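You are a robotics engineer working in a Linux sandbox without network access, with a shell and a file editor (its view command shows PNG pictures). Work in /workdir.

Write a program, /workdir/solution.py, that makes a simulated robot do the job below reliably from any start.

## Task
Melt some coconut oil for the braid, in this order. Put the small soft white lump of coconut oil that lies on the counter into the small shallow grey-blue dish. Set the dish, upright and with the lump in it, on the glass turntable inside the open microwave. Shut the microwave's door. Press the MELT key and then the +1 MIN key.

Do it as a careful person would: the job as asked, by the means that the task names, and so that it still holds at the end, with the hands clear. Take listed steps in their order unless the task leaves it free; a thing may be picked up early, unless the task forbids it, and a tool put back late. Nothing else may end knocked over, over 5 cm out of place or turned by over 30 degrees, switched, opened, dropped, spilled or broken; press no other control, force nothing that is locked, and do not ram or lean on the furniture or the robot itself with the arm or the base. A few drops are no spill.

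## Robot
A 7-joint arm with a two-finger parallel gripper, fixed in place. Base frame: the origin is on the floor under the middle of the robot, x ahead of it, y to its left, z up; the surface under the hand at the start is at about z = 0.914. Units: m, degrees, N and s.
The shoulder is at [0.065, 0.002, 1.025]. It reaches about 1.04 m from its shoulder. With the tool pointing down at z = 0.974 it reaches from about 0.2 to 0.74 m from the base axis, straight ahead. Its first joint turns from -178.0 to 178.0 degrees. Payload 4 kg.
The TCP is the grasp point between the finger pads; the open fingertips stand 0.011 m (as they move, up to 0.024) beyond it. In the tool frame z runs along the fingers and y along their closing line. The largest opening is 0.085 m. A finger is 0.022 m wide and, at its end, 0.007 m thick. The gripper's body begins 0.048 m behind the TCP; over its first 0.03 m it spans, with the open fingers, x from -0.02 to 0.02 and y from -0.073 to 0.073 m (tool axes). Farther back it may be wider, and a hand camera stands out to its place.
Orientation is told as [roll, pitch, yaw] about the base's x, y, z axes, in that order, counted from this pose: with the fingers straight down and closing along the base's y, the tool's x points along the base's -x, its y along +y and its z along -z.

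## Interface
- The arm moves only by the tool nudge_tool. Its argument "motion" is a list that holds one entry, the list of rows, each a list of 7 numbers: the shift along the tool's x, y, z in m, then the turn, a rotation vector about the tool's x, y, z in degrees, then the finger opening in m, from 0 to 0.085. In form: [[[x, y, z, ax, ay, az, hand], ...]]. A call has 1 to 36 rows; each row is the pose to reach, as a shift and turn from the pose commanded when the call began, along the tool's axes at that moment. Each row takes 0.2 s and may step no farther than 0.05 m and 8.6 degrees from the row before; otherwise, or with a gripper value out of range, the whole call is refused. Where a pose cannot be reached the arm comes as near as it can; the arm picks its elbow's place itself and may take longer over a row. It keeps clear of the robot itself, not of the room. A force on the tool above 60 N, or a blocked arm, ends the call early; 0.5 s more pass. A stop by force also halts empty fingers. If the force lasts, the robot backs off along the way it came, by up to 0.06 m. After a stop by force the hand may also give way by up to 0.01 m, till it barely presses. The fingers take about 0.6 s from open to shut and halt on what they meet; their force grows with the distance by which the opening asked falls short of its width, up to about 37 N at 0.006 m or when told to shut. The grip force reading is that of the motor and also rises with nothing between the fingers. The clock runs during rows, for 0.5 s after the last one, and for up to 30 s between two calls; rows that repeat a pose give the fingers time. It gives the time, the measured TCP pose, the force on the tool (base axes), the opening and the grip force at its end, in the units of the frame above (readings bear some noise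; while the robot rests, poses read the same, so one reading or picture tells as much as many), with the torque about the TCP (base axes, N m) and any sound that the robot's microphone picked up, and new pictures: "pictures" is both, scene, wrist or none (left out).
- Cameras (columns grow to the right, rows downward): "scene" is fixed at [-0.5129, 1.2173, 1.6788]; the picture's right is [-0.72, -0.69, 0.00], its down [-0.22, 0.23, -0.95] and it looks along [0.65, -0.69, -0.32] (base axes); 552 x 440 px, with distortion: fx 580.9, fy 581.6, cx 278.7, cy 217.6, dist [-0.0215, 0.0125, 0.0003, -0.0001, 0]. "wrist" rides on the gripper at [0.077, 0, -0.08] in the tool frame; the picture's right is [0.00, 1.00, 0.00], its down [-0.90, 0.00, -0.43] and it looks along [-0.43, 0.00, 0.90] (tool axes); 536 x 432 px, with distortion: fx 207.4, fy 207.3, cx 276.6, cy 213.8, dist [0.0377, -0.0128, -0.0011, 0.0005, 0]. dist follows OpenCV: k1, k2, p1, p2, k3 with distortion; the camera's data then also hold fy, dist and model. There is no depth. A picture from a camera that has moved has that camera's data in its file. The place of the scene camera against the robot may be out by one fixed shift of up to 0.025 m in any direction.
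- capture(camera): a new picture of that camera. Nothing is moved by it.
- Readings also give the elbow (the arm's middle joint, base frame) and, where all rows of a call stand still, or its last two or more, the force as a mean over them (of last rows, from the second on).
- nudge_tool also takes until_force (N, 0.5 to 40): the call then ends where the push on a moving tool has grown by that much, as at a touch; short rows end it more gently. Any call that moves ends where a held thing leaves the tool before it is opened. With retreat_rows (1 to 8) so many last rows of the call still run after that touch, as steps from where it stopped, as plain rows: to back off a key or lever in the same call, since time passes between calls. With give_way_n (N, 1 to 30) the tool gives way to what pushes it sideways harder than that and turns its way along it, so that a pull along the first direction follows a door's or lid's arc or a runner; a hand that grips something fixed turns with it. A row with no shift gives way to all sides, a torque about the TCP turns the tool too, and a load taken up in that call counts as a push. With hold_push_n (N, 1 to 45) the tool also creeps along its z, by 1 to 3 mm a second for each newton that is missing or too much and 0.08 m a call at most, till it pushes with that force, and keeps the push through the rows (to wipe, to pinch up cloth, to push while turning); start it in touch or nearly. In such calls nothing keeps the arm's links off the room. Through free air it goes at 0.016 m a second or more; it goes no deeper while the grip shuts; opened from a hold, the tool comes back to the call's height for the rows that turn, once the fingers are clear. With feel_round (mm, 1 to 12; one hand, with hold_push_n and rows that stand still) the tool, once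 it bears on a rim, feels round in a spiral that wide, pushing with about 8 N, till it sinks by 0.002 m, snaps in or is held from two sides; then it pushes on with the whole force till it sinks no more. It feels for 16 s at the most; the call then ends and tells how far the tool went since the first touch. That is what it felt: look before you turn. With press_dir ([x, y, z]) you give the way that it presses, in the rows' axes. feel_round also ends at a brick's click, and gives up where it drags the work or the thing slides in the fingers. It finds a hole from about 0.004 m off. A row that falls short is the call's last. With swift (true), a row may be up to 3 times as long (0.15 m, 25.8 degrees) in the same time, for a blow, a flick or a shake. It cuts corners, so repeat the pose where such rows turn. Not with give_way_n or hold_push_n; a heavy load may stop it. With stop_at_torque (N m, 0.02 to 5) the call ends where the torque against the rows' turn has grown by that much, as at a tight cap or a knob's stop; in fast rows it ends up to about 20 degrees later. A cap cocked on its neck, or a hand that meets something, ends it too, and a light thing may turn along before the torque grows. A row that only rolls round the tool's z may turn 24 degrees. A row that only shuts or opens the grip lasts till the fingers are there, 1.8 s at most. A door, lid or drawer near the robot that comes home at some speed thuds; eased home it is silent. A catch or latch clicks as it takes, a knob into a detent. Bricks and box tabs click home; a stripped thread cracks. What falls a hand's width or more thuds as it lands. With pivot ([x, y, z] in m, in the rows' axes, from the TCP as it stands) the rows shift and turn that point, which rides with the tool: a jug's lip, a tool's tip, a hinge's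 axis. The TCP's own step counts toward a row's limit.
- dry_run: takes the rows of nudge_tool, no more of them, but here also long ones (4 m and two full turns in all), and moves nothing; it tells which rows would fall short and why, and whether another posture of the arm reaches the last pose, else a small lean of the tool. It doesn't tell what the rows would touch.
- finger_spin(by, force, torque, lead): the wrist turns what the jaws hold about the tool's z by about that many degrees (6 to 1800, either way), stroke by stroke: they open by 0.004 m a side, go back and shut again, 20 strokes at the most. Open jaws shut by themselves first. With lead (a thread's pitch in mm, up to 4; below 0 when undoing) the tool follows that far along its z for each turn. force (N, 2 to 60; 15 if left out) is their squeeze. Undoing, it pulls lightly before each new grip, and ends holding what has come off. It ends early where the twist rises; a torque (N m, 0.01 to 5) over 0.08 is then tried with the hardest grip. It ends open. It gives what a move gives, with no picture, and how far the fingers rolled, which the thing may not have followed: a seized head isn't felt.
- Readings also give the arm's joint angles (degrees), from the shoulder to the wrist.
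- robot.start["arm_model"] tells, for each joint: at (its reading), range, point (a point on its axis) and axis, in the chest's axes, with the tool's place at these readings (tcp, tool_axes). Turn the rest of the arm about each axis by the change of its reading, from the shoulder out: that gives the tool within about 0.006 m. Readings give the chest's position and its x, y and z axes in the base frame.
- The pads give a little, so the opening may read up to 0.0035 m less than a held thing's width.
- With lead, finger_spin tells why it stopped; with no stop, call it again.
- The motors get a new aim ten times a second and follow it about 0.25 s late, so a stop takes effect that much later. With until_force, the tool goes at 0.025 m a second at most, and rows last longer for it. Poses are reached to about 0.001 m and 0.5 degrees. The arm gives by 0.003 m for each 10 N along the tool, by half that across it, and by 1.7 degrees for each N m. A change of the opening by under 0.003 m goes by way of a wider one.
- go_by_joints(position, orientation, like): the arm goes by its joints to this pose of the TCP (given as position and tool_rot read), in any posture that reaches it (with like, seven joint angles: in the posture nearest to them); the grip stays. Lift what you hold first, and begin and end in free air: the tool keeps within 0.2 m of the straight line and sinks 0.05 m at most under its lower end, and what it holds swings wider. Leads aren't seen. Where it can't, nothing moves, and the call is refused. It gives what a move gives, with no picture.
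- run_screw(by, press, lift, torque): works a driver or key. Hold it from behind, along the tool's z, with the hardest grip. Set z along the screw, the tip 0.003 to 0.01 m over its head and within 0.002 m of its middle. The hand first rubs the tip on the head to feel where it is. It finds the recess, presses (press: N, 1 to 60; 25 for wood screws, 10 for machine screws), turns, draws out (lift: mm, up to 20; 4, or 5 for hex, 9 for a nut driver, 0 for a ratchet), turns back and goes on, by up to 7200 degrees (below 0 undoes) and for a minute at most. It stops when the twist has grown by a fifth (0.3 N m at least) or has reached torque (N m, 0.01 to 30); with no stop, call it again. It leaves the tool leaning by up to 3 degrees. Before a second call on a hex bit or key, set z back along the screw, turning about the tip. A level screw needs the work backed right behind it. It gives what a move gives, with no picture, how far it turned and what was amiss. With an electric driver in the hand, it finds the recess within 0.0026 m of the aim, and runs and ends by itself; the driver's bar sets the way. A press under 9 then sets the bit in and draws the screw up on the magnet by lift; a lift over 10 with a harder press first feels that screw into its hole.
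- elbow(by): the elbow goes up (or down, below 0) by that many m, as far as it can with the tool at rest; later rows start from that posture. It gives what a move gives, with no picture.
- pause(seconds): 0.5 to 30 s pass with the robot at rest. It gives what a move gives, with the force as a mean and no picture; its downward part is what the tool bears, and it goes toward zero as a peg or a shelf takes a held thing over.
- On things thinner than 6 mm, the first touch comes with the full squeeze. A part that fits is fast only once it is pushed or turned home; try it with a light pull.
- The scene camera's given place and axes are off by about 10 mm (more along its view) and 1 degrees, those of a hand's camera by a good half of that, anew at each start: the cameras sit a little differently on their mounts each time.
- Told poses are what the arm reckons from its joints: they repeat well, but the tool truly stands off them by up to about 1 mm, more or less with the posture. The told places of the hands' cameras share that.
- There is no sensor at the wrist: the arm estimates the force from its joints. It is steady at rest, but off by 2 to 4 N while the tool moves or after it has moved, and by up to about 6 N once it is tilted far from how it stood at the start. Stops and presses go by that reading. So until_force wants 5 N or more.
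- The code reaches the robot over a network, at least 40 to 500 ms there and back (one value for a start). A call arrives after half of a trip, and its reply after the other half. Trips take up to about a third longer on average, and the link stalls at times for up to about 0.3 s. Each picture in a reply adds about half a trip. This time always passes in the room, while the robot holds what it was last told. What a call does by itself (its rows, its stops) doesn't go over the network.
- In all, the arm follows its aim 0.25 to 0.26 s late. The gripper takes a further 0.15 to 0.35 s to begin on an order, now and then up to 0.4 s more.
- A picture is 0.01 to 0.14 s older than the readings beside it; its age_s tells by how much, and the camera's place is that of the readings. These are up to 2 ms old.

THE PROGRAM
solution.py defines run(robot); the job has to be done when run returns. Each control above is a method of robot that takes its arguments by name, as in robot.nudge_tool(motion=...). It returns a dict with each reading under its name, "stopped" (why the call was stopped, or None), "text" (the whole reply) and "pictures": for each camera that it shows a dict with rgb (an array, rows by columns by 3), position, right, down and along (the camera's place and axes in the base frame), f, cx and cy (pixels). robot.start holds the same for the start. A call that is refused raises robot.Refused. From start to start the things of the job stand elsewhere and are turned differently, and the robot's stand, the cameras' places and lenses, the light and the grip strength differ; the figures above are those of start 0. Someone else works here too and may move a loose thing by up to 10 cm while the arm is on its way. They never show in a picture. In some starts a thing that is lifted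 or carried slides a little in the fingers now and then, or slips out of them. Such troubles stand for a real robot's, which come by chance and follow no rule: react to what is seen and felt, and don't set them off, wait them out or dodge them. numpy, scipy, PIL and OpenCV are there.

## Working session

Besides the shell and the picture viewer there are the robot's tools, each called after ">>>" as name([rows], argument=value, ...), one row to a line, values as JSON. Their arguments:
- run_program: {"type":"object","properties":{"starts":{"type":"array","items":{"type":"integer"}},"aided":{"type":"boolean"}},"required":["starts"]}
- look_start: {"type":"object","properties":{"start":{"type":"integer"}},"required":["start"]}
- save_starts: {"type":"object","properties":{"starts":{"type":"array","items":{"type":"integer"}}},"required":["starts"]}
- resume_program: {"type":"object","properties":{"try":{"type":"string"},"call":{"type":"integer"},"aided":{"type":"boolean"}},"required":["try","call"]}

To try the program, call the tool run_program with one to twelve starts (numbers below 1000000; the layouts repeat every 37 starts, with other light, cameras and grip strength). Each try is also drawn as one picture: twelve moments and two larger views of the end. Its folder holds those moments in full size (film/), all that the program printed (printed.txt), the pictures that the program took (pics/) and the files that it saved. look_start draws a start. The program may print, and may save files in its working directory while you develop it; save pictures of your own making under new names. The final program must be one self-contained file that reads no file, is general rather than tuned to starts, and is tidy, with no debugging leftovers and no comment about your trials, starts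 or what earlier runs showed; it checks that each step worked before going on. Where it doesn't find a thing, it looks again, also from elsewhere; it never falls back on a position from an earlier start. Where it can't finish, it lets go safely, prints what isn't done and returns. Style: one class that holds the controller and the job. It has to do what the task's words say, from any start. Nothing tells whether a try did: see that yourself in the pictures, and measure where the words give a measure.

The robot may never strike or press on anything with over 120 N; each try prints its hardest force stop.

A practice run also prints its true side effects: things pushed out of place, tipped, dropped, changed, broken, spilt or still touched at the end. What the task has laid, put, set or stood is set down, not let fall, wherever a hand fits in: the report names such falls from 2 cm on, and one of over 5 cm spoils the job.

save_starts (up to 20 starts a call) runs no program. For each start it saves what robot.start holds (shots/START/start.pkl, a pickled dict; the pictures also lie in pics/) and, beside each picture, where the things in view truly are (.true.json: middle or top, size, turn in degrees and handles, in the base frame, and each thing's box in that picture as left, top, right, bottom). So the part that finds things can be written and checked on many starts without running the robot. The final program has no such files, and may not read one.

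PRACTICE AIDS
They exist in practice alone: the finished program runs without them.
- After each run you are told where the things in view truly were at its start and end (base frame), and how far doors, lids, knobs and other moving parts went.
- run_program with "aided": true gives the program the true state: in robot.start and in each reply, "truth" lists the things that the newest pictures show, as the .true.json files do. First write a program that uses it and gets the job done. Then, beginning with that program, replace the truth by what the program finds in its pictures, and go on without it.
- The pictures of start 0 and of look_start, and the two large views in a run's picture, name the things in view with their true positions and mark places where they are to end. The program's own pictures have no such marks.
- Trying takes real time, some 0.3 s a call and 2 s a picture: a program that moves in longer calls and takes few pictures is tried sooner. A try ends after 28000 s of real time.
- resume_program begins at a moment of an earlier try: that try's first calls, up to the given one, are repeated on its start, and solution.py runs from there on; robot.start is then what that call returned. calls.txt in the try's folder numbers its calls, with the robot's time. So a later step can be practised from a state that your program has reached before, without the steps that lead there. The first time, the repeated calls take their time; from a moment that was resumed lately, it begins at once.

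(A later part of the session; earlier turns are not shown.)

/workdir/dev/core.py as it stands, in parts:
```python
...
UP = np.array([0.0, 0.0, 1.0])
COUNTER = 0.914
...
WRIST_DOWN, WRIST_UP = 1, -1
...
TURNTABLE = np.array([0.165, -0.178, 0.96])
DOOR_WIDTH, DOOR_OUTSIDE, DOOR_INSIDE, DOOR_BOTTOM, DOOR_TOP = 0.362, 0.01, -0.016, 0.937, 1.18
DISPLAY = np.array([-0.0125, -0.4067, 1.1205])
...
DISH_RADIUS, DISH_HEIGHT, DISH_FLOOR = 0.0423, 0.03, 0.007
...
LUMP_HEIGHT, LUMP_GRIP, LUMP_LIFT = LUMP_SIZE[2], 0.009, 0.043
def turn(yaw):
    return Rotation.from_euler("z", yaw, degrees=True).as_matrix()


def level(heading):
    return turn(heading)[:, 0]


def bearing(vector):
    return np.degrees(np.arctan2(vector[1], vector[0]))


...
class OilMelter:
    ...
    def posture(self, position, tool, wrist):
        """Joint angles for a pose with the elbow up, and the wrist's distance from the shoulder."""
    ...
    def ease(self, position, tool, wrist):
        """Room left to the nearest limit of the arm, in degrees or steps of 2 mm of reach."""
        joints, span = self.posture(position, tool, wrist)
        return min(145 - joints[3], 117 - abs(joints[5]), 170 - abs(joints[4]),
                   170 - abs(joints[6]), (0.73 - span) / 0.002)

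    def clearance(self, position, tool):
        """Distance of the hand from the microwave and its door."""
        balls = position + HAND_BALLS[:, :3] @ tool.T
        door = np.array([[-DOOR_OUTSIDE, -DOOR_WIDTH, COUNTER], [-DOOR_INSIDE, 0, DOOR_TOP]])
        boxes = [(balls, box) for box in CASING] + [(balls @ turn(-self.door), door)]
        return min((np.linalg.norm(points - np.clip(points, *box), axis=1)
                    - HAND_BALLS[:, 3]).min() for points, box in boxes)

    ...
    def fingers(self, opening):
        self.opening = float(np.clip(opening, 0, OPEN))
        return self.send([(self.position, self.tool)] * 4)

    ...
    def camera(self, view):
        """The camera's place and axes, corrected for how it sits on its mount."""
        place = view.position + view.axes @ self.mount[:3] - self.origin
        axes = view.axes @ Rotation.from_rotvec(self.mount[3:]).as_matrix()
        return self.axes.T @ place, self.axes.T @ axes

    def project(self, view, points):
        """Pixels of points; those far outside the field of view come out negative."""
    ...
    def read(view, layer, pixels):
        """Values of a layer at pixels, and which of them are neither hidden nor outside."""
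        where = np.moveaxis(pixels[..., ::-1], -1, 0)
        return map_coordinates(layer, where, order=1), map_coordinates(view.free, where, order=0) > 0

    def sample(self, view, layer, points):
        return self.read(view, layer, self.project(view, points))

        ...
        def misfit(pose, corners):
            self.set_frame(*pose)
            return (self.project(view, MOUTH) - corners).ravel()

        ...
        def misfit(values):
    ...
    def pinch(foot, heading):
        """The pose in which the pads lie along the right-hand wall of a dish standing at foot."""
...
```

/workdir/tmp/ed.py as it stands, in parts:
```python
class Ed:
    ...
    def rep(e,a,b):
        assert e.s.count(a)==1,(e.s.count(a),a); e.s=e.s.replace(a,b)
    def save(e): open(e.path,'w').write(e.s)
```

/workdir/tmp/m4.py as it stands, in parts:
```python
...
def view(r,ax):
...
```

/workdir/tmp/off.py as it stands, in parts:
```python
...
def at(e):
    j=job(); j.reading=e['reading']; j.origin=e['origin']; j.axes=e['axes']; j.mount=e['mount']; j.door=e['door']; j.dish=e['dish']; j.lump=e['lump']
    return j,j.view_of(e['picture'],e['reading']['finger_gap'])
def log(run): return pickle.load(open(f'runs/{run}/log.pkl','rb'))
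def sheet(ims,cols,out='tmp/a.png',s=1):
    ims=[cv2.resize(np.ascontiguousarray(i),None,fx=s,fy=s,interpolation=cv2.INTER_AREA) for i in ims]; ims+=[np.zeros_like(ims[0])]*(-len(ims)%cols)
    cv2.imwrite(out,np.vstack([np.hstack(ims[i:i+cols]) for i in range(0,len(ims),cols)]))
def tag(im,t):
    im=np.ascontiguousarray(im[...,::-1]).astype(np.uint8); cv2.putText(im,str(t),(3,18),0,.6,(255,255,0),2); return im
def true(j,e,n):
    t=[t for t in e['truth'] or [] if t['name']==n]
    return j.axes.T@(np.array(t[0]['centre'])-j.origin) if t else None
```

```bash
cd /workdir && awk 'length>100{print FILENAME": "FNR": "length}' dev/core.py; cat tmp/ed.py; cat dev/wrap.py; cat tmp/ev.py; ls runs | tail -15; ls runs/021*/ | head -30
```

```text
dev/core.py: 248: 101
dev/core.py: 291: 101
dev/core.py: 302: 101
dev/core.py: 325: 101
dev/core.py: 336: 101
dev/core.py: 345: 103
dev/core.py: 366: 101
dev/core.py: 454: 102
dev/core.py: 487: 104
dev/core.py: 500: 101
dev/core.py: 562: 102
dev/core.py: 585: 101
dev/core.py: 624: 105
dev/core.py: 669: 101
dev/core.py: 762: 103
dev/core.py: 766: 101
dev/core.py: 771: 106
dev/core.py: 823: 102
dev/core.py: 841: 102
dev/core.py: 895: 104
dev/core.py: 908: 105
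dev/core.py: 910: 104
dev/core.py: 931: 102
dev/core.py: 939: 103
class Ed:
    def __init__(e,path='dev/core.py'): e.path=path; e.s=open(path).read()
    def between(e,a,b,new):
        i=e.s.index(a); j=e.s.index(b,i) if b else len(e.s); e.s=e.s[:i]+new+e.s[j:]
    def rep(e,a,b):
        assert e.s.count(a)==1,(e.s.count(a),a); e.s=e.s.replace(a,b)
    def save(e): open(e.path,'w').write(e.s)


# ---- development wrapper
import pickle, sys, time, traceback
np.set_printoptions(suppress=True, precision=4, linewidth=200)
class Dev(OilMelter):
    def __init__(s, robot):
        s.log=[]; s.truth={}; s.lines=[]; s.low=9; s.tf=None
        super().__init__(robot); s.keep(robot.start)
    def say(s,*a): s.lines.append(f"{s.reading['clock']:6.1f} "+' '.join(str(x) for x in a))
    def keep(s,rep):
        for t in rep.get('truth') or []: s.truth[t['name']]=t
        if s.tf is None and 'microwave door' in s.truth:
            d=s.truth['microwave door']; P=np.array(d['pivot']); yaw=wrap(round((bearing(np.array(d['centre'])-P)-190.3)/45)*45); s.tf=(P,yaw)
    def true(s,n):
        t=s.truth.get(n)
        return None if t is None else s.axes.T@(np.array(t['centre'])-s.origin)
    def look(s):
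        rep=s.robot.capture(camera='wrist'); s.keep(rep)
        who='/'.join(f.name for f in traceback.extract_stack()[-4:-1])
        s.log.append(dict(who=who,picture=rep['pictures']['wrist'],reading={k:v for k,v in s.reading.items() if k not in('pictures','truth')},origin=s.origin,axes=s.axes,mount=np.array(s.mount),door=s.door,truth=rep.get('truth'),dish=s.dish,lump=s.lump))
        s.say('LOOK',len(s.log)-1,who,*([] if not s.truth else ['dish',s.true('melting dish'),s.truth.get('melting dish',{}).get('tilt'),'lump',s.true('coconut oil lump')]))
        return s.view_of(rep['pictures']['wrist'],s.reading['finger_gap'])
    def send(s,poses,**o):
        st=super().send(poses,**o); r=s.reading
        who=[f.name for f in traceback.extract_stack()[:-1] if f.name not in('glide','move','run','traced')][-1]
        s.say('  ',who,len(poses),s.position,'e%.1f'%(1000*np.linalg.norm(s.position-poses[-1][0])),'J',[round(j) for j in r['joint angles']],'el%.2f'%r['elbow'][2],'F',r['wrist_force'],'g',r['finger_gap'],r['grip_force'],r.get('heard',''),(st or '')[:70])
        return st
def trace(name):
    f=getattr(OilMelter,name)
    def show(v):
        if isinstance(v,SimpleNamespace): return {k:show(x) for k,x in vars(v).items() if k!='view'}
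        if isinstance(v,(list,tuple)): return [show(x) for x in v[:3]]
        if isinstance(v,np.ndarray) and v.ndim==2 and v.shape[1]==3 and len(v)!=3: return (len(v),v.mean(0) if len(v) else 0)
        if isinstance(v,np.ndarray) and v.size>9: return '.'
        if isinstance(v,(float,np.floating)): return round(float(v),4)
        return v
    def traced(s,*a,**k):
        t=time.process_time(); r=f(s,*a,**k); extra=''
        if name=='fit_microwave':
            extra=f'mount {s.mount*[1e3,1e3,1e3,57.3,57.3,57.3]}'
            if s.tf: extra+=f' err {1000*turn(-s.tf[1])@(s.origin+s.axes@MELT_KEY-s.tf[0]-turn(s.tf[1])@MELT_KEY)} yaw {wrap(bearing(s.axes[:,0])-s.tf[1]):.2f}'
        s.say(name,'->',str(show(r)).replace('array',''),extra,'(%.1fs)'%(time.process_time()-t)); return r
    setattr(Dev,name,traced)
for n in ('by_joints spot_microwave fit_microwave door_angle dishes lumps pale_at_pads pinch_wall pick_lump lay_lump plan_setting plan_pinch take_dish carry load_dish read_display lamp_lit dish_inside lump_in_dish').split():
    if hasattr(OilMelter,n): trace(n)
def run(robot):
    d=Dev(robot)
    try: d.run()
    except Exception: d.say(traceback.format_exc()); print('EXC',traceback.format_exc()[-400:])
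    finally:
        open('trace.txt','w').write('\n'.join(d.lines)+'\n'); pickle.dump(d.log,open('log.pkl','wb'))
import sys,re,glob
for d in sorted(glob.glob(f'runs/{sys.argv[1]}*'),key=lambda s:int(s.split('start')[1])):
    out=[]
    try: lines=open(d+'/trace.txt').read().splitlines()
    except OSError: continue
    for l in lines:
        t=l.split()
        if len(t)<3: continue
        n=t[1]
        if n=='lump_in_dish': out.append('E' if 'None' in l else 'F')
        elif n=='FAULT': out.append('<'+' '.join(t[2:])+'>')
        elif n=='fingers':
            m=re.search(r' g (\S+) (\S+)',l)
            if float(m.group(2))>.4: out.append(f'g{1000*float(m.group(1)):.1f}/{m.group(2)}')
        elif n=='carry' and t[2]!='->':
            m=re.search(r' g (\S+) (\S+)',l); out.append(f'c{1000*float(m.group(1)):.1f}')
        elif n=='pale_at_pads': out.append('p'+re.sub(r'\s+',',',re.search(r'\[(.*?)\]',l).group(1).strip()).replace('.,',',').rstrip('.'))
        elif n=='door_angle': out.append('D'+t[3])
        elif n=='plan_pinch': out.append('h'+t[3])
        elif n=='dish_inside' and t[2]=='->': out.append('in'+re.sub(r'\s+','',l.split('->')[1])[:14])
        elif n in('pick_lump','lay_lump','pinch_wall','carry','load_dish','take_dish','by_joints') and t[2]=='->' and t[3] in('False','None'): out.append(f'!{n}@{t[0]}')
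        elif n in('dishes','lumps') and t[3]=='[]': out.append(f'no_{n}@{t[0]}')
        if 'held thing' in l: out.append(f'LEFT@{t[0]}')
        if 'thud' in l: out.append(f'thud@{t[0]}')
        if 'click' in l: out.append('k')
        if 'Traceback' in l: out.append('EXC')
    print(d.split('start')[1],' '.join(out))
019_start8
019_start9
020_start38
020_start39
020_start40
020_start50
020_start51
021_start106
021_start114
021_start115
021_start118
021_start119
021_start120
021_start122
021_start123
runs/021_start106/:
calls.txt
film
film.png
log.pkl
pics
printed.txt
solution.py
trace.txt

runs/021_start114/:
calls.txt
film
film.png
log.pkl
pics
printed.txt
solution.py
trace.txt

runs/021_start115/:
calls.txt
film
film.png
log.pkl
pics
printed.txt
solution.py
trace.txt
```

```bash
cd /workdir && cat dev/fault.py tmp/mkfault.py; cat tmp/off.py | head -80
```

```text
# ---- fault injection (development only)
PLANS = %s
class Faulty(Dev):
    def __init__(s, robot):
        super().__init__(robot); s.plan=None; s.phase=None
    def fault(s,name):
        if s.plan is None:
            d=[t for t in s.robot.start['truth'] if t['name']=='melting dish'][0]['centre']
            s.plan=dict(PLANS.get('%%.2f,%%.2f'%%tuple(d[:2]),{}))
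        v=s.plan.get(name)
        if not v: return None
        s.plan[name]=v[1:]
        if v[0] is not None: s.say('FAULT',name,v[0])
        return v[0]
    def pick_lump(s,lump):
        f=s.fault('lump_moved')
        if f: lump.place=lump.place+[*f,0]; s.lump=lump.place
        return super().pick_lump(lump)
    def lay_lump(s):
        f=s.fault('lump_drop')
        if f:
            p,t=s.roomiest(s.lump_poses(s.dish+[*f,0],(100,))); s.glide([(p+LUMP_LIFT*UP,t)],step=.025)
            s.fingers(s.opening+.016); return False
        f=s.fault('dish_moved_lay')
        if f: s.dish=s.dish+[*f,0]
        return super().lay_lump()
    def take_dish(s,*a):
        f=s.fault('dish_moved')
        if f: s.dish=s.dish+[*f,0]
        return super().take_dish(*a)
    def carry(s,*way):
        if len(way)==4:
            f=s.fault('dish_drop')
            if f is not None:
                xs=[-.07]+[w[0][0] for w in way]; zs=[COUNTER+.015]+[w[0][2] for w in way]
                super().carry(*[w for w in way if w[0][0]<f],(np.array([f,way[0][0][1],np.interp(f,xs,zs)]),way[0][1]))
                s.fingers(.012); s.rest_height=None; s.opening=0.; return False
        return super().carry(*way)
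def run(robot):
    d=Faulty(robot)
    try: d.run()
    except Exception: d.say(traceback.format_exc()); print('EXC',traceback.format_exc()[-400:])
    finally:
        open('trace.txt','w').write('\n'.join(d.lines)+'\n'); pickle.dump(d.log,open('log.pkl','wb'))
import json,sys
def build(plans):
    P={}
    for s,p in plans.items():
        T=json.load(open(f'shots/{s%37}/pics/000_scene.true.json'))['things']+json.load(open(f'shots/{s%37}/pics/000_wrist.true.json'))['things']
        d=[t for t in T if t['name']=='melting dish'][0]['centre']; P['%.2f,%.2f'%tuple(d[:2])]=p
    open('solution.py','w').write(open('dev/core.py').read()+open('dev/wrap.py').read()+open('dev/fault.py').read()%repr(P))
import sys,pickle,json; sys.path.insert(0,'dev'); sys.path.insert(0,'tmp')
import numpy as np,cv2
from types import SimpleNamespace
import core; from core import *
np.set_printoptions(suppress=True, precision=4, linewidth=200)
START=pickle.load(open('shots/0/start.pkl','rb'))
def job(): return OilMelter(SimpleNamespace(start=START,capture=lambda camera:START))
def at(e):
    j=job(); j.reading=e['reading']; j.origin=e['origin']; j.axes=e['axes']; j.mount=e['mount']; j.door=e['door']; j.dish=e['dish']; j.lump=e['lump']
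    return j,j.view_of(e['picture'],e['reading']['finger_gap'])
def log(run): return pickle.load(open(f'runs/{run}/log.pkl','rb'))
def sheet(ims,cols,out='tmp/a.png',s=1):
    ims=[cv2.resize(np.ascontiguousarray(i),None,fx=s,fy=s,interpolation=cv2.INTER_AREA) for i in ims]; ims+=[np.zeros_like(ims[0])]*(-len(ims)%cols)
    cv2.imwrite(out,np.vstack([np.hstack(ims[i:i+cols]) for i in range(0,len(ims),cols)]))
def tag(im,t):
    im=np.ascontiguousarray(im[...,::-1]).astype(np.uint8); cv2.putText(im,str(t),(3,18),0,.6,(255,255,0),2); return im
def true(j,e,n):
    t=[t for t in e['truth'] or [] if t['name']==n]
    return j.axes.T@(np.array(t[0]['centre'])-j.origin) if t else None
```

```bash
cd /workdir && cp dev/core.py dev/core_v2.py && cat > tmp/p1.py <<'EOF'
from ed import Ed
e=Ed()
e.rep('''            if self.reading["grip_force"] > 0.6:''','''            if self.reading["grip_force"] >= 0.5:''')
e.rep('''        finger = [(0.012, half, half + 0.009, tip + 0.001), (0.012, half, half + 0.018, tip - 0.012),
                  (0.012, half, half + 0.018, tip - 0.04)]''','''        finger = [(0.012, half, half + 0.009, tip + 0.001),
                  (0.012, half, half + 0.018, tip - 0.012), (0.012, half, half + 0.018, tip - 0.04)]''')
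e.rep('''            tool = Rotation.from_rotvec(lean * sideways, degrees=True).as_matrix() @ aim(heading, 90)
''','''            tilt = Rotation.from_rotvec(lean * sideways, degrees=True).as_matrix()
            tool = tilt @ aim(heading, 90)
''')
e.rep('''            cv2.fillConvexPoly(hand, cv2.convexHull((seen[:, :2] / seen[:, 2:]).astype(np.int32)), 1)
''','''            pixels = (seen[:, :2] / seen[:, 2:]).astype(np.int32)
            cv2.fillConvexPoly(hand, cv2.convexHull(pixels), 1)
''')
e.rep('''        flat = cv2.undistortPoints(np.array(pixels, float).reshape(-1, 1, 2), view.matrix, view.dist)
        return np.column_stack([flat[:, 0], np.ones(len(flat))]) @ self.camera(view)[1].T
''','''        pixels = np.array(pixels, float).reshape(-1, 1, 2)
        flat = cv2.undistortPoints(pixels, view.matrix, view.dist)[:, 0]
        return np.column_stack([flat, np.ones(len(flat))]) @ self.camera(view)[1].T
''')
e.rep('''        return map_coordinates(layer, where, order=1), map_coordinates(view.free, where, order=0) > 0
''','''        return (map_coordinates(layer, where, order=1),
                map_coordinates(view.free, where, order=0) > 0)
''')
e.rep('''        tool = aim(bearing(line), pitch, roll) @ Rotation.from_euler("y", 15, degrees=True).as_matrix()
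''','''        tip_up = Rotation.from_euler("y", 15, degrees=True).as_matrix()
        tool = aim(bearing(line), pitch, roll) @ tip_up
''')
e.rep('''"""Set the frame from a bright patch of the cavity's shape with a green display beside it."""''','''"""Set the frame from a bright patch of the cavity's shape beside a green display."""''')
e.rep('''        edges = lengths + np.array([[[-DOOR_INSIDE, 0, DOOR_BOTTOM]], [[-DOOR_OUTSIDE, 0, DOOR_TOP]]])
''','''        edges = lengths + np.array([[[-DOOR_INSIDE, 0, DOOR_BOTTOM]],
                                    [[-DOOR_OUTSIDE, 0, DOOR_TOP]]])
''')
e.rep('''        spokes = np.array([level(angle) for angle in range(0, 360, 5)])
        radii =''','''        def misfit(values):
            return np.r_[np.linalg.norm(edge[:, :2] - values[:2], axis=1) - values[2],
                         values[2] - DISH_RADIUS]

        spokes = np.array([level(angle) for angle in range(0, 360, 5)])
        radii =''')
e.rep('''            fit = least_squares(
                lambda c: np.r_[np.linalg.norm(edge[:, :2] - c[:2], axis=1) - c[2], c[2] - DISH_RADIUS],
                circle, loss="cauchy", f_scale=0.001)
''','''            fit = least_squares(misfit, circle, loss="cauchy", f_scale=0.001)
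''')
e.rep('''        grid = around + DISH_HEIGHT * UP + np.stack(np.meshgrid(steps, steps, [0]), axis=-1)[:, :, 0]
''','''        grid = around + DISH_HEIGHT * UP + lattice(steps, steps, [0])
''')
e.rep('''        grid = np.stack(np.meshgrid(steps, steps, [0], indexing="ij"), axis=-1)[:, :, 0]
''','''        grid = lattice(steps, steps, [0])
''')
e.rep('''def aim(heading, pitch, roll=0):''','''def lattice(xs, ys, zs):
    """The points of a flat grid, one of whose three ranges holds a single value."""
    return np.stack(np.meshgrid(xs, ys, zs, indexing="ij"), axis=-1).squeeze()


def aim(heading, pitch, roll=0):''')
e.rep('''                        place=np.array([*centre[:2], COUNTER]), width=min(sides), length=max(sides),
''','''                        place=np.array([*centre[:2], COUNTER]), width=min(sides), length=max(sides),
''')
e.rep('''            patch = self.sample(view, shade, self.dish + (DISH_FLOOR + LUMP_HEIGHT) * UP + offsets)[0]
''','''            patch = self.sample(view, shade, top + offsets)[0]
''')
e.rep('''        best, place = 0.05, None
''','''        top = self.dish + (DISH_FLOOR + LUMP_HEIGHT) * UP
        best, place = 0.05, None
''')
e.rep('''                if ((turn(self.door) @ place)[0] < 0 or place[0] > 0 or self.clearance(*pose) < 0.008
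                        or self.posture(*pose, WRIST_DOWN)[1] > 0.73):
''','''                if ((turn(self.door) @ place)[0] < 0 or place[0] > 0
                        or self.clearance(*pose) < 0.008
                        or self.posture(*pose, WRIST_DOWN)[1] > 0.73):
''')
e.rep('''        return (self.sample(view, view.pale, self.position + points @ self.tool.T)[0] > 0.3).mean(axis=1)
''','''        pale = self.sample(view, view.pale, self.position + points @ self.tool.T)[0]
        return (pale > 0.3).mean(axis=1)
''')
e.rep('''"""Carry the lump low to above the dish, wherever that is now; return the pose to lay it."""''','''"""Carry the lump low to above the dish, wherever that is now; return the laying pose."""''')
e.rep('''            return (2 * min(self.ease(*pose, WRIST_UP), 6) + min(self.clearance(*pose), 0.012) / 0.0005
''','''            return (2 * min(self.ease(*pose, WRIST_UP), 6)
                    + min(self.clearance(*pose), 0.012) / 0.0005
''')
e.rep('''        return max(((TURNTABLE + [x, y, 0], heading) for x, y, heading in product(
            np.arange(-0.06, 0.001, 0.01), (-0.015, -0.01, -0.005, 0), range(10, 31, 3))), key=merit)
''','''        feet = TURNTABLE + lattice(np.arange(-0.06, 0.001, 0.01), (-0.015, -0.01, -0.005, 0), [0])
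        return max(product(feet.reshape(-1, 3), range(10, 31, 3)), key=merit)
''')
e.rep('''            poses = [self.pinch(self.dish + part * (porch - self.dish), heading + part * (last - heading))
                     for part in (0, 0.25, 0.5, 0.75)]
''','''            poses = [self.pinch(self.dish + part * (porch - self.dish),
                                heading + part * (last - heading)) for part in (0, 0.25, 0.5, 0.75)]
''')
e.rep('''        """Carry the dish through places of its foot; tell whether it kept its seat in the fingers."""''','''        """Carry the dish's foot through places; tell whether it kept its seat in the fingers."""''')
e.rep('''        feet = np.array(list(product(np.arange(0.03, 0.27, 0.002), np.arange(-0.3, -0.05, 0.002),
                                     [TURNTABLE[2]])))
        front = np.array([level(bearing(lens - TURNTABLE) + angle) for angle in range(-70, 71, 10)])
        red = np.log(view.rgb[..., 0] + 20)
        inside, wall, below = (self.sample(view, red, feet[:, None] + radius * front + height * UP)[0]
                               for radius, height in ((0.036, 0.03), (0.039, 0.022), (0.04, 0)))
''','''        feet = lattice(np.arange(0.03, 0.27, 0.002), np.arange(-0.3, -0.05, 0.002),
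                       [TURNTABLE[2]]).reshape(-1, 3)
        front = np.array([level(bearing(lens - TURNTABLE) + angle) for angle in range(-70, 71, 10)])
        red = np.log(view.rgb[..., 0] + 20)
        inside, wall, below = (
            self.sample(view, red, feet[:, None] + radius * front + height * UP)[0]
            for radius, height in ((0.036, 0.03), (0.039, 0.022), (0.04, 0)))
''')
e.rep('''            self.dish = (self.position - self.pinch(np.zeros(3), bearing(self.tool[:, 2]))[0]) \\
                * [1, 1, 0] + COUNTER * UP
''','''            foot = self.position - self.pinch(np.zeros(3), bearing(self.tool[:, 2]))[0]
            self.dish = np.array([*foot[:2], COUNTER])
''')
e.rep('''        window = list(product([-DOOR_OUTSIDE], np.linspace(-0.24, -0.1, 15), np.linspace(1.02, 1.1, 9)))
''','''        window = lattice([-DOOR_OUTSIDE], np.linspace(-0.24, -0.1, 15), np.linspace(1.02, 1.1, 9))
''')
e.rep('''                    - abs(plan[0] + self.door - 115) / 4 - abs(plan[1] - 15) / 5 - abs(plan[2] - 15) / 5)

        plan = max(product(np.arange(100, 135, 5) - self.door, (-5, 5, 15, 25), (5, 15, 25)), key=merit)
''','''                    - (np.abs(np.subtract(plan, [115 - self.door, 15, 15])) / [4, 5, 5]).sum())

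        plan = max(product(np.arange(100, 135, 5) - self.door, (-5, 5, 15, 25), (5, 15, 25)),
                   key=merit)
''')
e.rep('''        points = DISPLAY + np.stack(np.meshgrid(
            [0], np.arange(-0.032, 0.032, 0.00025), np.arange(-0.017, 0.017, 0.00025)), axis=-1)[:, 0]
''','''        points = DISPLAY + lattice([0], np.arange(-0.032, 0.032, 0.00025),
                                   np.arange(-0.017, 0.017, 0.00025))
''')
e.rep('''"""Press a key once, with the fingertips' upper edge, till it clicks or the display answers."""''','''"""Press a key once with the fingertips' edge, till it clicks or the display answers."""''')
e.rep('''        around = DISPLAY + np.array(list(product([0], np.linspace(-0.04, 0.04, 21),
                                                 np.linspace(-0.025, 0.025, 13))))
''','''        around = DISPLAY + lattice([0], np.linspace(-0.04, 0.04, 21),
                                   np.linspace(-0.025, 0.025, 13))
''')
e.rep('''        except (RuntimeError, self.robot.Refused) as trouble:''','''        except (RuntimeError, ValueError, cv2.error, self.robot.Refused) as trouble:''')
e.save()
EOF
PYTHONPATH=tmp python3 tmp/p1.py && awk 'length>100{print FILENAME": "FNR": "length": "$0}' dev/core.py; python3 - <<'EOF'
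import sys; sys.path.insert(0,'/workdir/dev')
import numpy as np, core
s=np.arange(3.)
a=np.stack(np.meshgrid(s,s+10,[0]),axis=-1)[:,:,0]; b=core.lattice(s,s+10,[0]); print(a.shape,b.shape,np.allclose(a.transpose(1,0,2),b))
a=np.stack(np.meshgrid([0],s,np.arange(4.)),axis=-1)[:,0]; b=core.lattice([0],s,np.arange(4.)); print(np.allclose(a,b))
EOF
```

```text
dev/core.py: 685: 101:             if found and np.linalg.norm(found[0].place - self.dish) < 0.005 and found[0].share > 0.3:
(3, 3, 3) (3, 3, 3) True
True
```

```bash
cd /workdir && cat > tmp/p2.py <<'EOF'
from ed import Ed
e=Ed()
e.rep('''            if found and np.linalg.norm(found[0].place - self.dish) < 0.005 and found[0].share > 0.3:
                return position + found[0].place - self.dish, tool
''','''            if found and found[0].share > 0.3:
                shift = found[0].place - self.dish
                if np.linalg.norm(shift) < 0.005:
                    return position + shift, tool
''')
e.save()
EOF
PYTHONPATH=tmp python3 tmp/p2.py && cp dev/core.py solution.py && python3 -c "import ast;ast.parse(open('solution.py').read())" && cat > tmp/v1.py <<'EOF'
from off import *
ims=[]
for s in (106,114,115,118,119,120,122,123):
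    L=log(f'021_start{s}')
    for e in L:
        if 'dish_inside' in e['who']:
            j,v=at(e); d=true(j,e,'melting dish')
            p=j.project(v,d+[0,0,.01]).astype(int)
            im=e['picture']['rgb'][p[1]-45:p[1]+45,p[0]-55:p[0]+55]
            ims.append(tag(cv2.resize(im,None,fx=3,fy=3,interpolation=cv2.INTER_CUBIC),s))
sheet(ims,4)
EOF
PYTHONPATH=tmp python3 tmp/v1.py
```

```text
Traceback (most recent call last):
  File "/workdir/tmp/v1.py", line 1, in <module>
    from off import *
  File "/workdir/tmp/off.py", line 2, in <module>
    import numpy as np,cv2
ModuleNotFoundError: No module named 'cv2'
```

View /workdir/tmp/a.png

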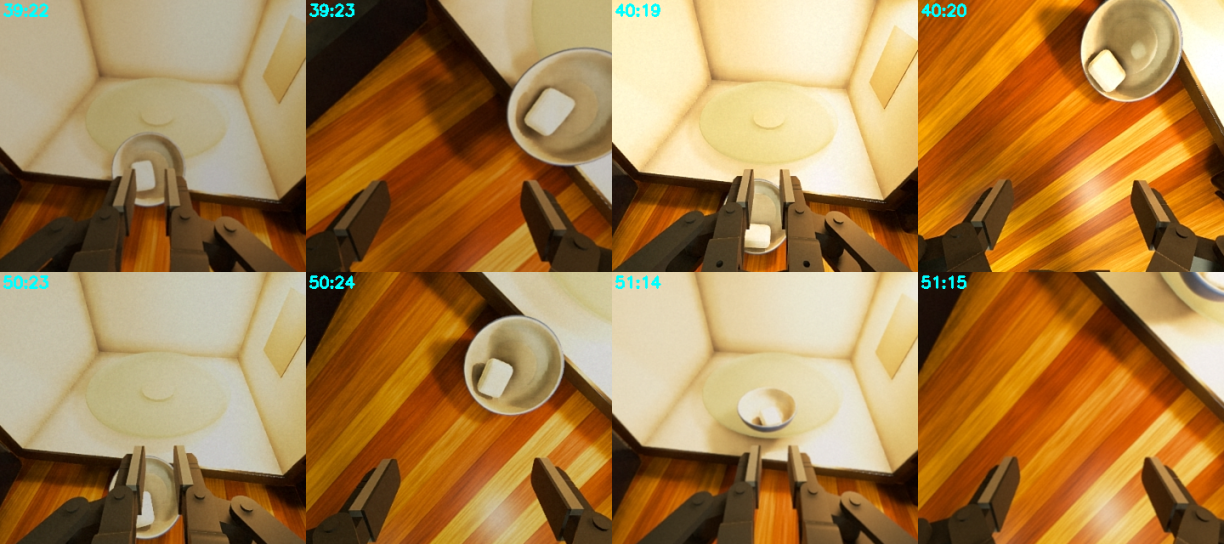

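```bash
cd /workdir && echo $PYTHONPATH; python3 tmp/v1.py && echo ok
```

```text
ok
```

View /workdir/tmp/a.png

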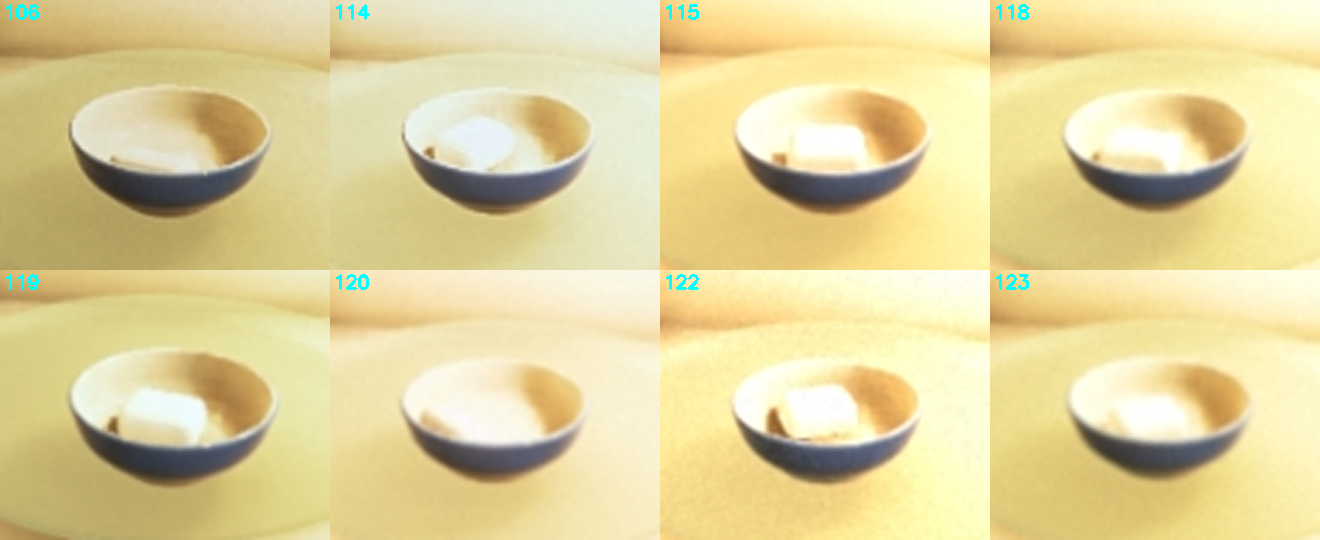

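>>> run_program(starts=[200,201,202,203,204,205,206,207,208,209,210,211], aided=false)

```text
start 200: the program ran to its end; ended at 164 s after 72 calls; force stops 0; side effects: none; picture: runs/022_start200/film.png
truly, at the start (base frame, m): coconut oil lump middle [0.247, 0.389, 0.922]; melting dish middle [0.395, 0.272, 0.929], turned 137.0 degrees; plate glass top [0.865, -0.019, 0.96], turned -135.0 degrees; microwave door middle [0.729, 0.325, 1.055], turned to 80.0 degrees (shut 0.0, open 100.0); melt key middle [0.566, -0.067, 1.064], slid to -0.0 (shut 0.0, open 0.002); one minute key middle [0.566, -0.067, 1.05], slid to -0.0 (shut 0.0, open 0.002); pizza key middle [0.566, -0.067, 1.092], slid to -0.0 (shut 0.0, open 0.002); veg key middle [0.566, -0.067, 1.078], slid to -0.0 (shut 0.0, open 0.002); potato key middle [0.581, -0.052, 1.092], slid to -0.0 (shut 0.0, open 0.002); plate key middle [0.581, -0.052, 1.078], slid to -0.0 (shut 0.0, open 0.002); soften key middle [0.581, -0.052, 1.064], slid to -0.0 (shut 0.0, open 0.002); popcorn key middle [0.596, -0.037, 1.092], slid to -0.0 (shut 0.0, open 0.002); three key middle [0.566, -0.067, 1.03], slid to -0.0 (shut 0.0, open 0.002); thirty second key middle [0.581, -0.052, 1.05], slid to -0.0 (shut 0.0, open 0.002); drink key middle [0.596, -0.037, 1.078], slid to -0.0 (shut 0.0, open 0.002); reheat key middle [0.596, -0.037, 1.064], slid to -0.0 (shut 0.0, open 0.002)
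truly, at the end (base frame, m): coconut oil lump middle [0.829, 0.019, 0.976]; melting dish middle [0.838, 0.008, 0.975], turned 125.0 degrees; microwave door middle [0.75, 0.098, 1.055], turned to -0.0 degrees (shut 0.0, open 100.0); melt key middle [0.566, -0.067, 1.064], slid to -0.0 (shut 0.0, open 0.002); one minute key middle [0.566, -0.067, 1.05], slid to -0.0 (shut 0.0, open 0.002); potato key middle [0.581, -0.052, 1.092], slid to -0.0 (shut 0.0, open 0.002); pizza key middle [0.566, -0.067, 1.092], slid to -0.0 (shut 0.0, open 0.002); plate key middle [0.581, -0.052, 1.078], slid to -0.0 (shut 0.0, open 0.002); veg key middle [0.566, -0.067, 1.078], slid to -0.0 (shut 0.0, open 0.002); popcorn key middle [0.596, -0.037, 1.092], slid to -0.0 (shut 0.0, open 0.002); soften key middle [0.581, -0.052, 1.064], slid to -0.0 (shut 0.0, open 0.002); drink key middle [0.596, -0.037, 1.078], slid to -0.0 (shut 0.0, open 0.002); reheat key middle [0.596, -0.037, 1.064], slid to -0.0 (shut 0.0, open 0.002); thirty second key middle [0.581, -0.052, 1.05], slid to -0.0 (shut 0.0, open 0.002); ten second key middle [0.596, -0.037, 1.05], slid to -0.0 (shut 0.0, open 0.002); two key middle [0.581, -0.052, 1.03], slid to -0.0 (shut 0.0, open 0.002)
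truly, parts that move: microwave door turns from 0 (shut) to 100 (open) degrees: 80 at the start, -0 to 80 on the way, -0 at the end; melt key slides from 0 (shut) to 2 (open) mm: -0 at the start, -0 to 1.1 on the way, -0 at the end; one minute key slides from 0 (shut) to 2 (open) mm: -0 at the start, -0 to 1 on the way, -0 at the end; pizza key slides from 0 (shut) to 2 (open) mm: -0 at the start, -0 to -0 on the way, -0 at the end; veg key slides from 0 (shut) to 2 (open) mm: -0 at the start, -0 to -0 on the way, -0 at the end; potato key slides from 0 (shut) to 2 (open) mm: -0 at the start, -0 to -0 on the way, -0 at the end; plate key slides from 0 (shut) to 2 (open) mm: -0 at the start, -0 to -0 on the way, -0 at the end; soften key slides from 0 (shut) to 2 (open) mm: -0 at the start, -0 to -0 on the way, -0 at the end

start 201: the program ran to its end; ended at 157 s after 72 calls; force stops 0; side effects: none; picture: runs/022_start201/film.png
truly, at the start (base frame, m): coconut oil lump middle [0.318, 0.318, 0.922]; melting dish middle [0.349, 0.065, 0.929], turned -136.0 degrees; plate glass top [0.936, -0.089, 0.96], turned -135.0 degrees; microwave door middle [0.8, 0.254, 1.055], turned to 80.0 degrees (shut 0.0, open 100.0); melt key middle [0.637, -0.138, 1.064], slid to -0.0 (shut 0.0, open 0.002); one minute key middle [0.637, -0.138, 1.05], slid to -0.0 (shut 0.0, open 0.002); pizza key middle [0.637, -0.138, 1.092], slid to -0.0 (shut 0.0, open 0.002); veg key middle [0.637, -0.138, 1.078], slid to -0.0 (shut 0.0, open 0.002); potato key middle [0.652, -0.123, 1.092], slid to -0.0 (shut 0.0, open 0.002); plate key middle [0.652, -0.123, 1.078], slid to -0.0 (shut 0.0, open 0.002); soften key middle [0.652, -0.123, 1.064], slid to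 -0.0 (shut 0.0, open 0.002); popcorn key middle [0.667, -0.108, 1.092], slid to -0.0 (shut 0.0, open 0.002); thirty second key middle [0.652, -0.123, 1.05], slid to -0.0 (shut 0.0, open 0.002); drink key middle [0.667, -0.108, 1.078], slid to -0.0 (shut 0.0, open 0.002); reheat key middle [0.667, -0.108, 1.064], slid to -0.0 (shut 0.0, open 0.002); six key middle [0.636, -0.138, 1.016], slid to -0.0 (shut 0.0, open 0.002)
truly, at the end (base frame, m): coconut oil lump middle [0.918, -0.057, 0.976]; melting dish middle [0.913, -0.061, 0.975], turned -111.0 degrees; microwave door middle [0.821, 0.027, 1.055], turned to -0.0 degrees (shut 0.0, open 100.0); melt key middle [0.637, -0.138, 1.064], slid to -0.0 (shut 0.0, open 0.002); one minute key middle [0.637, -0.138, 1.05], slid to -0.0 (shut 0.0, open 0.002); potato key middle [0.652, -0.123, 1.092], slid to -0.0 (shut 0.0, open 0.002); pizza key middle [0.637, -0.138, 1.092], slid to -0.0 (shut 0.0, open 0.002); plate key middle [0.652, -0.123, 1.078], slid to -0.0 (shut 0.0, open 0.002); veg key middle [0.637, -0.138, 1.078], slid to -0.0 (shut 0.0, open 0.002); popcorn key middle [0.667, -0.108, 1.092], slid to -0.0 (shut 0.0, open 0.002); soften key middle [0.652, -0.123, 1.064], slid to -0.0 (shut 0.0, open 0.002); drink key middle [0.667, -0.108, 1.078], slid to -0.0 (shut 0.0, open 0.002); reheat key middle [0.667, -0.108, 1.064], slid to -0.0 (shut 0.0, open 0.002); thirty second key middle [0.652, -0.123, 1.05], slid to -0.0 (shut 0.0, open 0.002); ten second key middle [0.666, -0.108, 1.05], slid to -0.0 (shut 0.0, open 0.002); two key middle [0.651, -0.123, 1.03], slid to -0.0 (shut 0.0, open 0.002)
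truly, parts that move: microwave door turns from 0 (shut) to 100 (open) degrees: 80 at the start, -0 to 80 on the way, -0 at the end; melt key slides from 0 (shut) to 2 (open) mm: -0 at the start, -0 to 1.1 on the way, -0 at the end; one minute key slides from 0 (shut) to 2 (open) mm: -0 at the start, -0 to 1.1 on the way, -0 at the end; pizza key slides from 0 (shut) to 2 (open) mm: -0 at the start, -0 to -0 on the way, -0 at the end; veg key slides from 0 (shut) to 2 (open) mm: -0 at the start, -0 to -0 on the way, -0 at the end; potato key slides from 0 (shut) to 2 (open) mm: -0 at the start, -0 to -0 on the way, -0 at the end; plate key slides from 0 (shut) to 2 (open) mm: -0 at the start, -0 to -0 on the way, -0 at the end; soften key slides from 0 (shut) to 2 (open) mm: -0 at the start, -0 to -0 on the way, -0 at the end

start 202: the program ran to its end; ended at 195 s after 89 calls; force stops 0; side effects: none; picture: runs/022_start202/film.png
truly, at the start (base frame, m): coconut oil lump middle [0.389, 0.247, 0.922]; melting dish middle [0.481, 0.058, 0.929], turned 47.0 degrees; plate glass top [1.007, -0.16, 0.96], turned -135.0 degrees; microwave door middle [0.87, 0.184, 1.055], turned to 80.0 degrees (shut 0.0, open 100.0); melt key middle [0.707, -0.209, 1.064], slid to -0.0 (shut 0.0, open 0.002); one minute key middle [0.707, -0.209, 1.05], slid to -0.0 (shut 0.0, open 0.002); pizza key middle [0.707, -0.209, 1.092], slid to -0.0 (shut 0.0, open 0.002); veg key middle [0.707, -0.209, 1.078], slid to -0.0 (shut 0.0, open 0.002); mug middle [0.55, 0.317, 0.961], turned 15.0 degrees; potato key middle [0.722, -0.194, 1.092], slid to -0.0 (shut 0.0, open 0.002); plate key middle [0.722, -0.194, 1.078], slid to -0.0 (shut 0.0, open 0.002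); soften key middle [0.722, -0.194, 1.064], slid to -0.0 (shut 0.0, open 0.002); thirty second key middle [0.722, -0.194, 1.05], slid to -0.0 (shut 0.0, open 0.002); popcorn key middle [0.737, -0.179, 1.092], slid to -0.0 (shut 0.0, open 0.002); drink key middle [0.737, -0.179, 1.078], slid to -0.0 (shut 0.0, open 0.002); reheat key middle [0.737, -0.179, 1.064], slid to -0.0 (shut 0.0, open 0.002)
truly, at the end (base frame, m): coconut oil lump middle [0.983, -0.128, 0.976]; melting dish middle [0.977, -0.131, 0.975], turned 49.0 degrees; plate glass top [1.007, -0.16, 0.96], turned -135.0 degrees; microwave door middle [0.892, -0.043, 1.055], turned to -0.0 degrees (shut 0.0, open 100.0); melt key middle [0.707, -0.209, 1.064], slid to -0.0 (shut 0.0, open 0.002); one minute key middle [0.707, -0.209, 1.05], slid to -0.0 (shut 0.0, open 0.002); potato key middle [0.722, -0.194, 1.092], slid to -0.0 (shut 0.0, open 0.002); pizza key middle [0.707, -0.209, 1.092], slid to -0.0 (shut 0.0, open 0.002); plate key middle [0.722, -0.194, 1.078], slid to -0.0 (shut 0.0, open 0.002); veg key middle [0.707, -0.209, 1.078], slid to -0.0 (shut 0.0, open 0.002); popcorn key middle [0.737, -0.179, 1.092], slid to -0.0 (shut 0.0, open 0.002); soften key middle [0.722, -0.194, 1.064], slid to -0.0 (shut 0.0, open 0.002); drink key middle [0.737, -0.179, 1.078], slid to -0.0 (shut 0.0, open 0.002); reheat key middle [0.737, -0.179, 1.064], slid to -0.0 (shut 0.0, open 0.002); thirty second key middle [0.722, -0.194, 1.05], slid to -0.0 (shut 0.0, open 0.002); ten second key middle [0.737, -0.179, 1.05], slid to -0.0 (shut 0.0, open 0.002)
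truly, parts that move: microwave door turns from 0 (shut) to 100 (open) degrees: 80 at the start, -0 to 80 on the way, -0 at the end; melt key slides from 0 (shut) to 2 (open) mm: -0 at the start, -0 to 1.1 on the way, -0 at the end; one minute key slides from 0 (shut) to 2 (open) mm: -0 at the start, -0 to 1.5 on the way, -0 at the end; pizza key slides from 0 (shut) to 2 (open) mm: -0 at the start, -0 to -0 on the way, -0 at the end; veg key slides from 0 (shut) to 2 (open) mm: -0 at the start, -0 to -0 on the way, -0 at the end; potato key slides from 0 (shut) to 2 (open) mm: -0 at the start, -0 to -0 on the way, -0 at the end; plate key slides from 0 (shut) to 2 (open) mm: -0 at the start, -0 to -0 on the way, -0 at the end; soften key slides from 0 (shut) to 2 (open) mm: -0 at the start, -0 to -0 on the way, -0 at the end

start 203: the program ran to its end; ended at 172 s after 72 calls; force stops 0; side effects: none; picture: runs/022_start203/film.png
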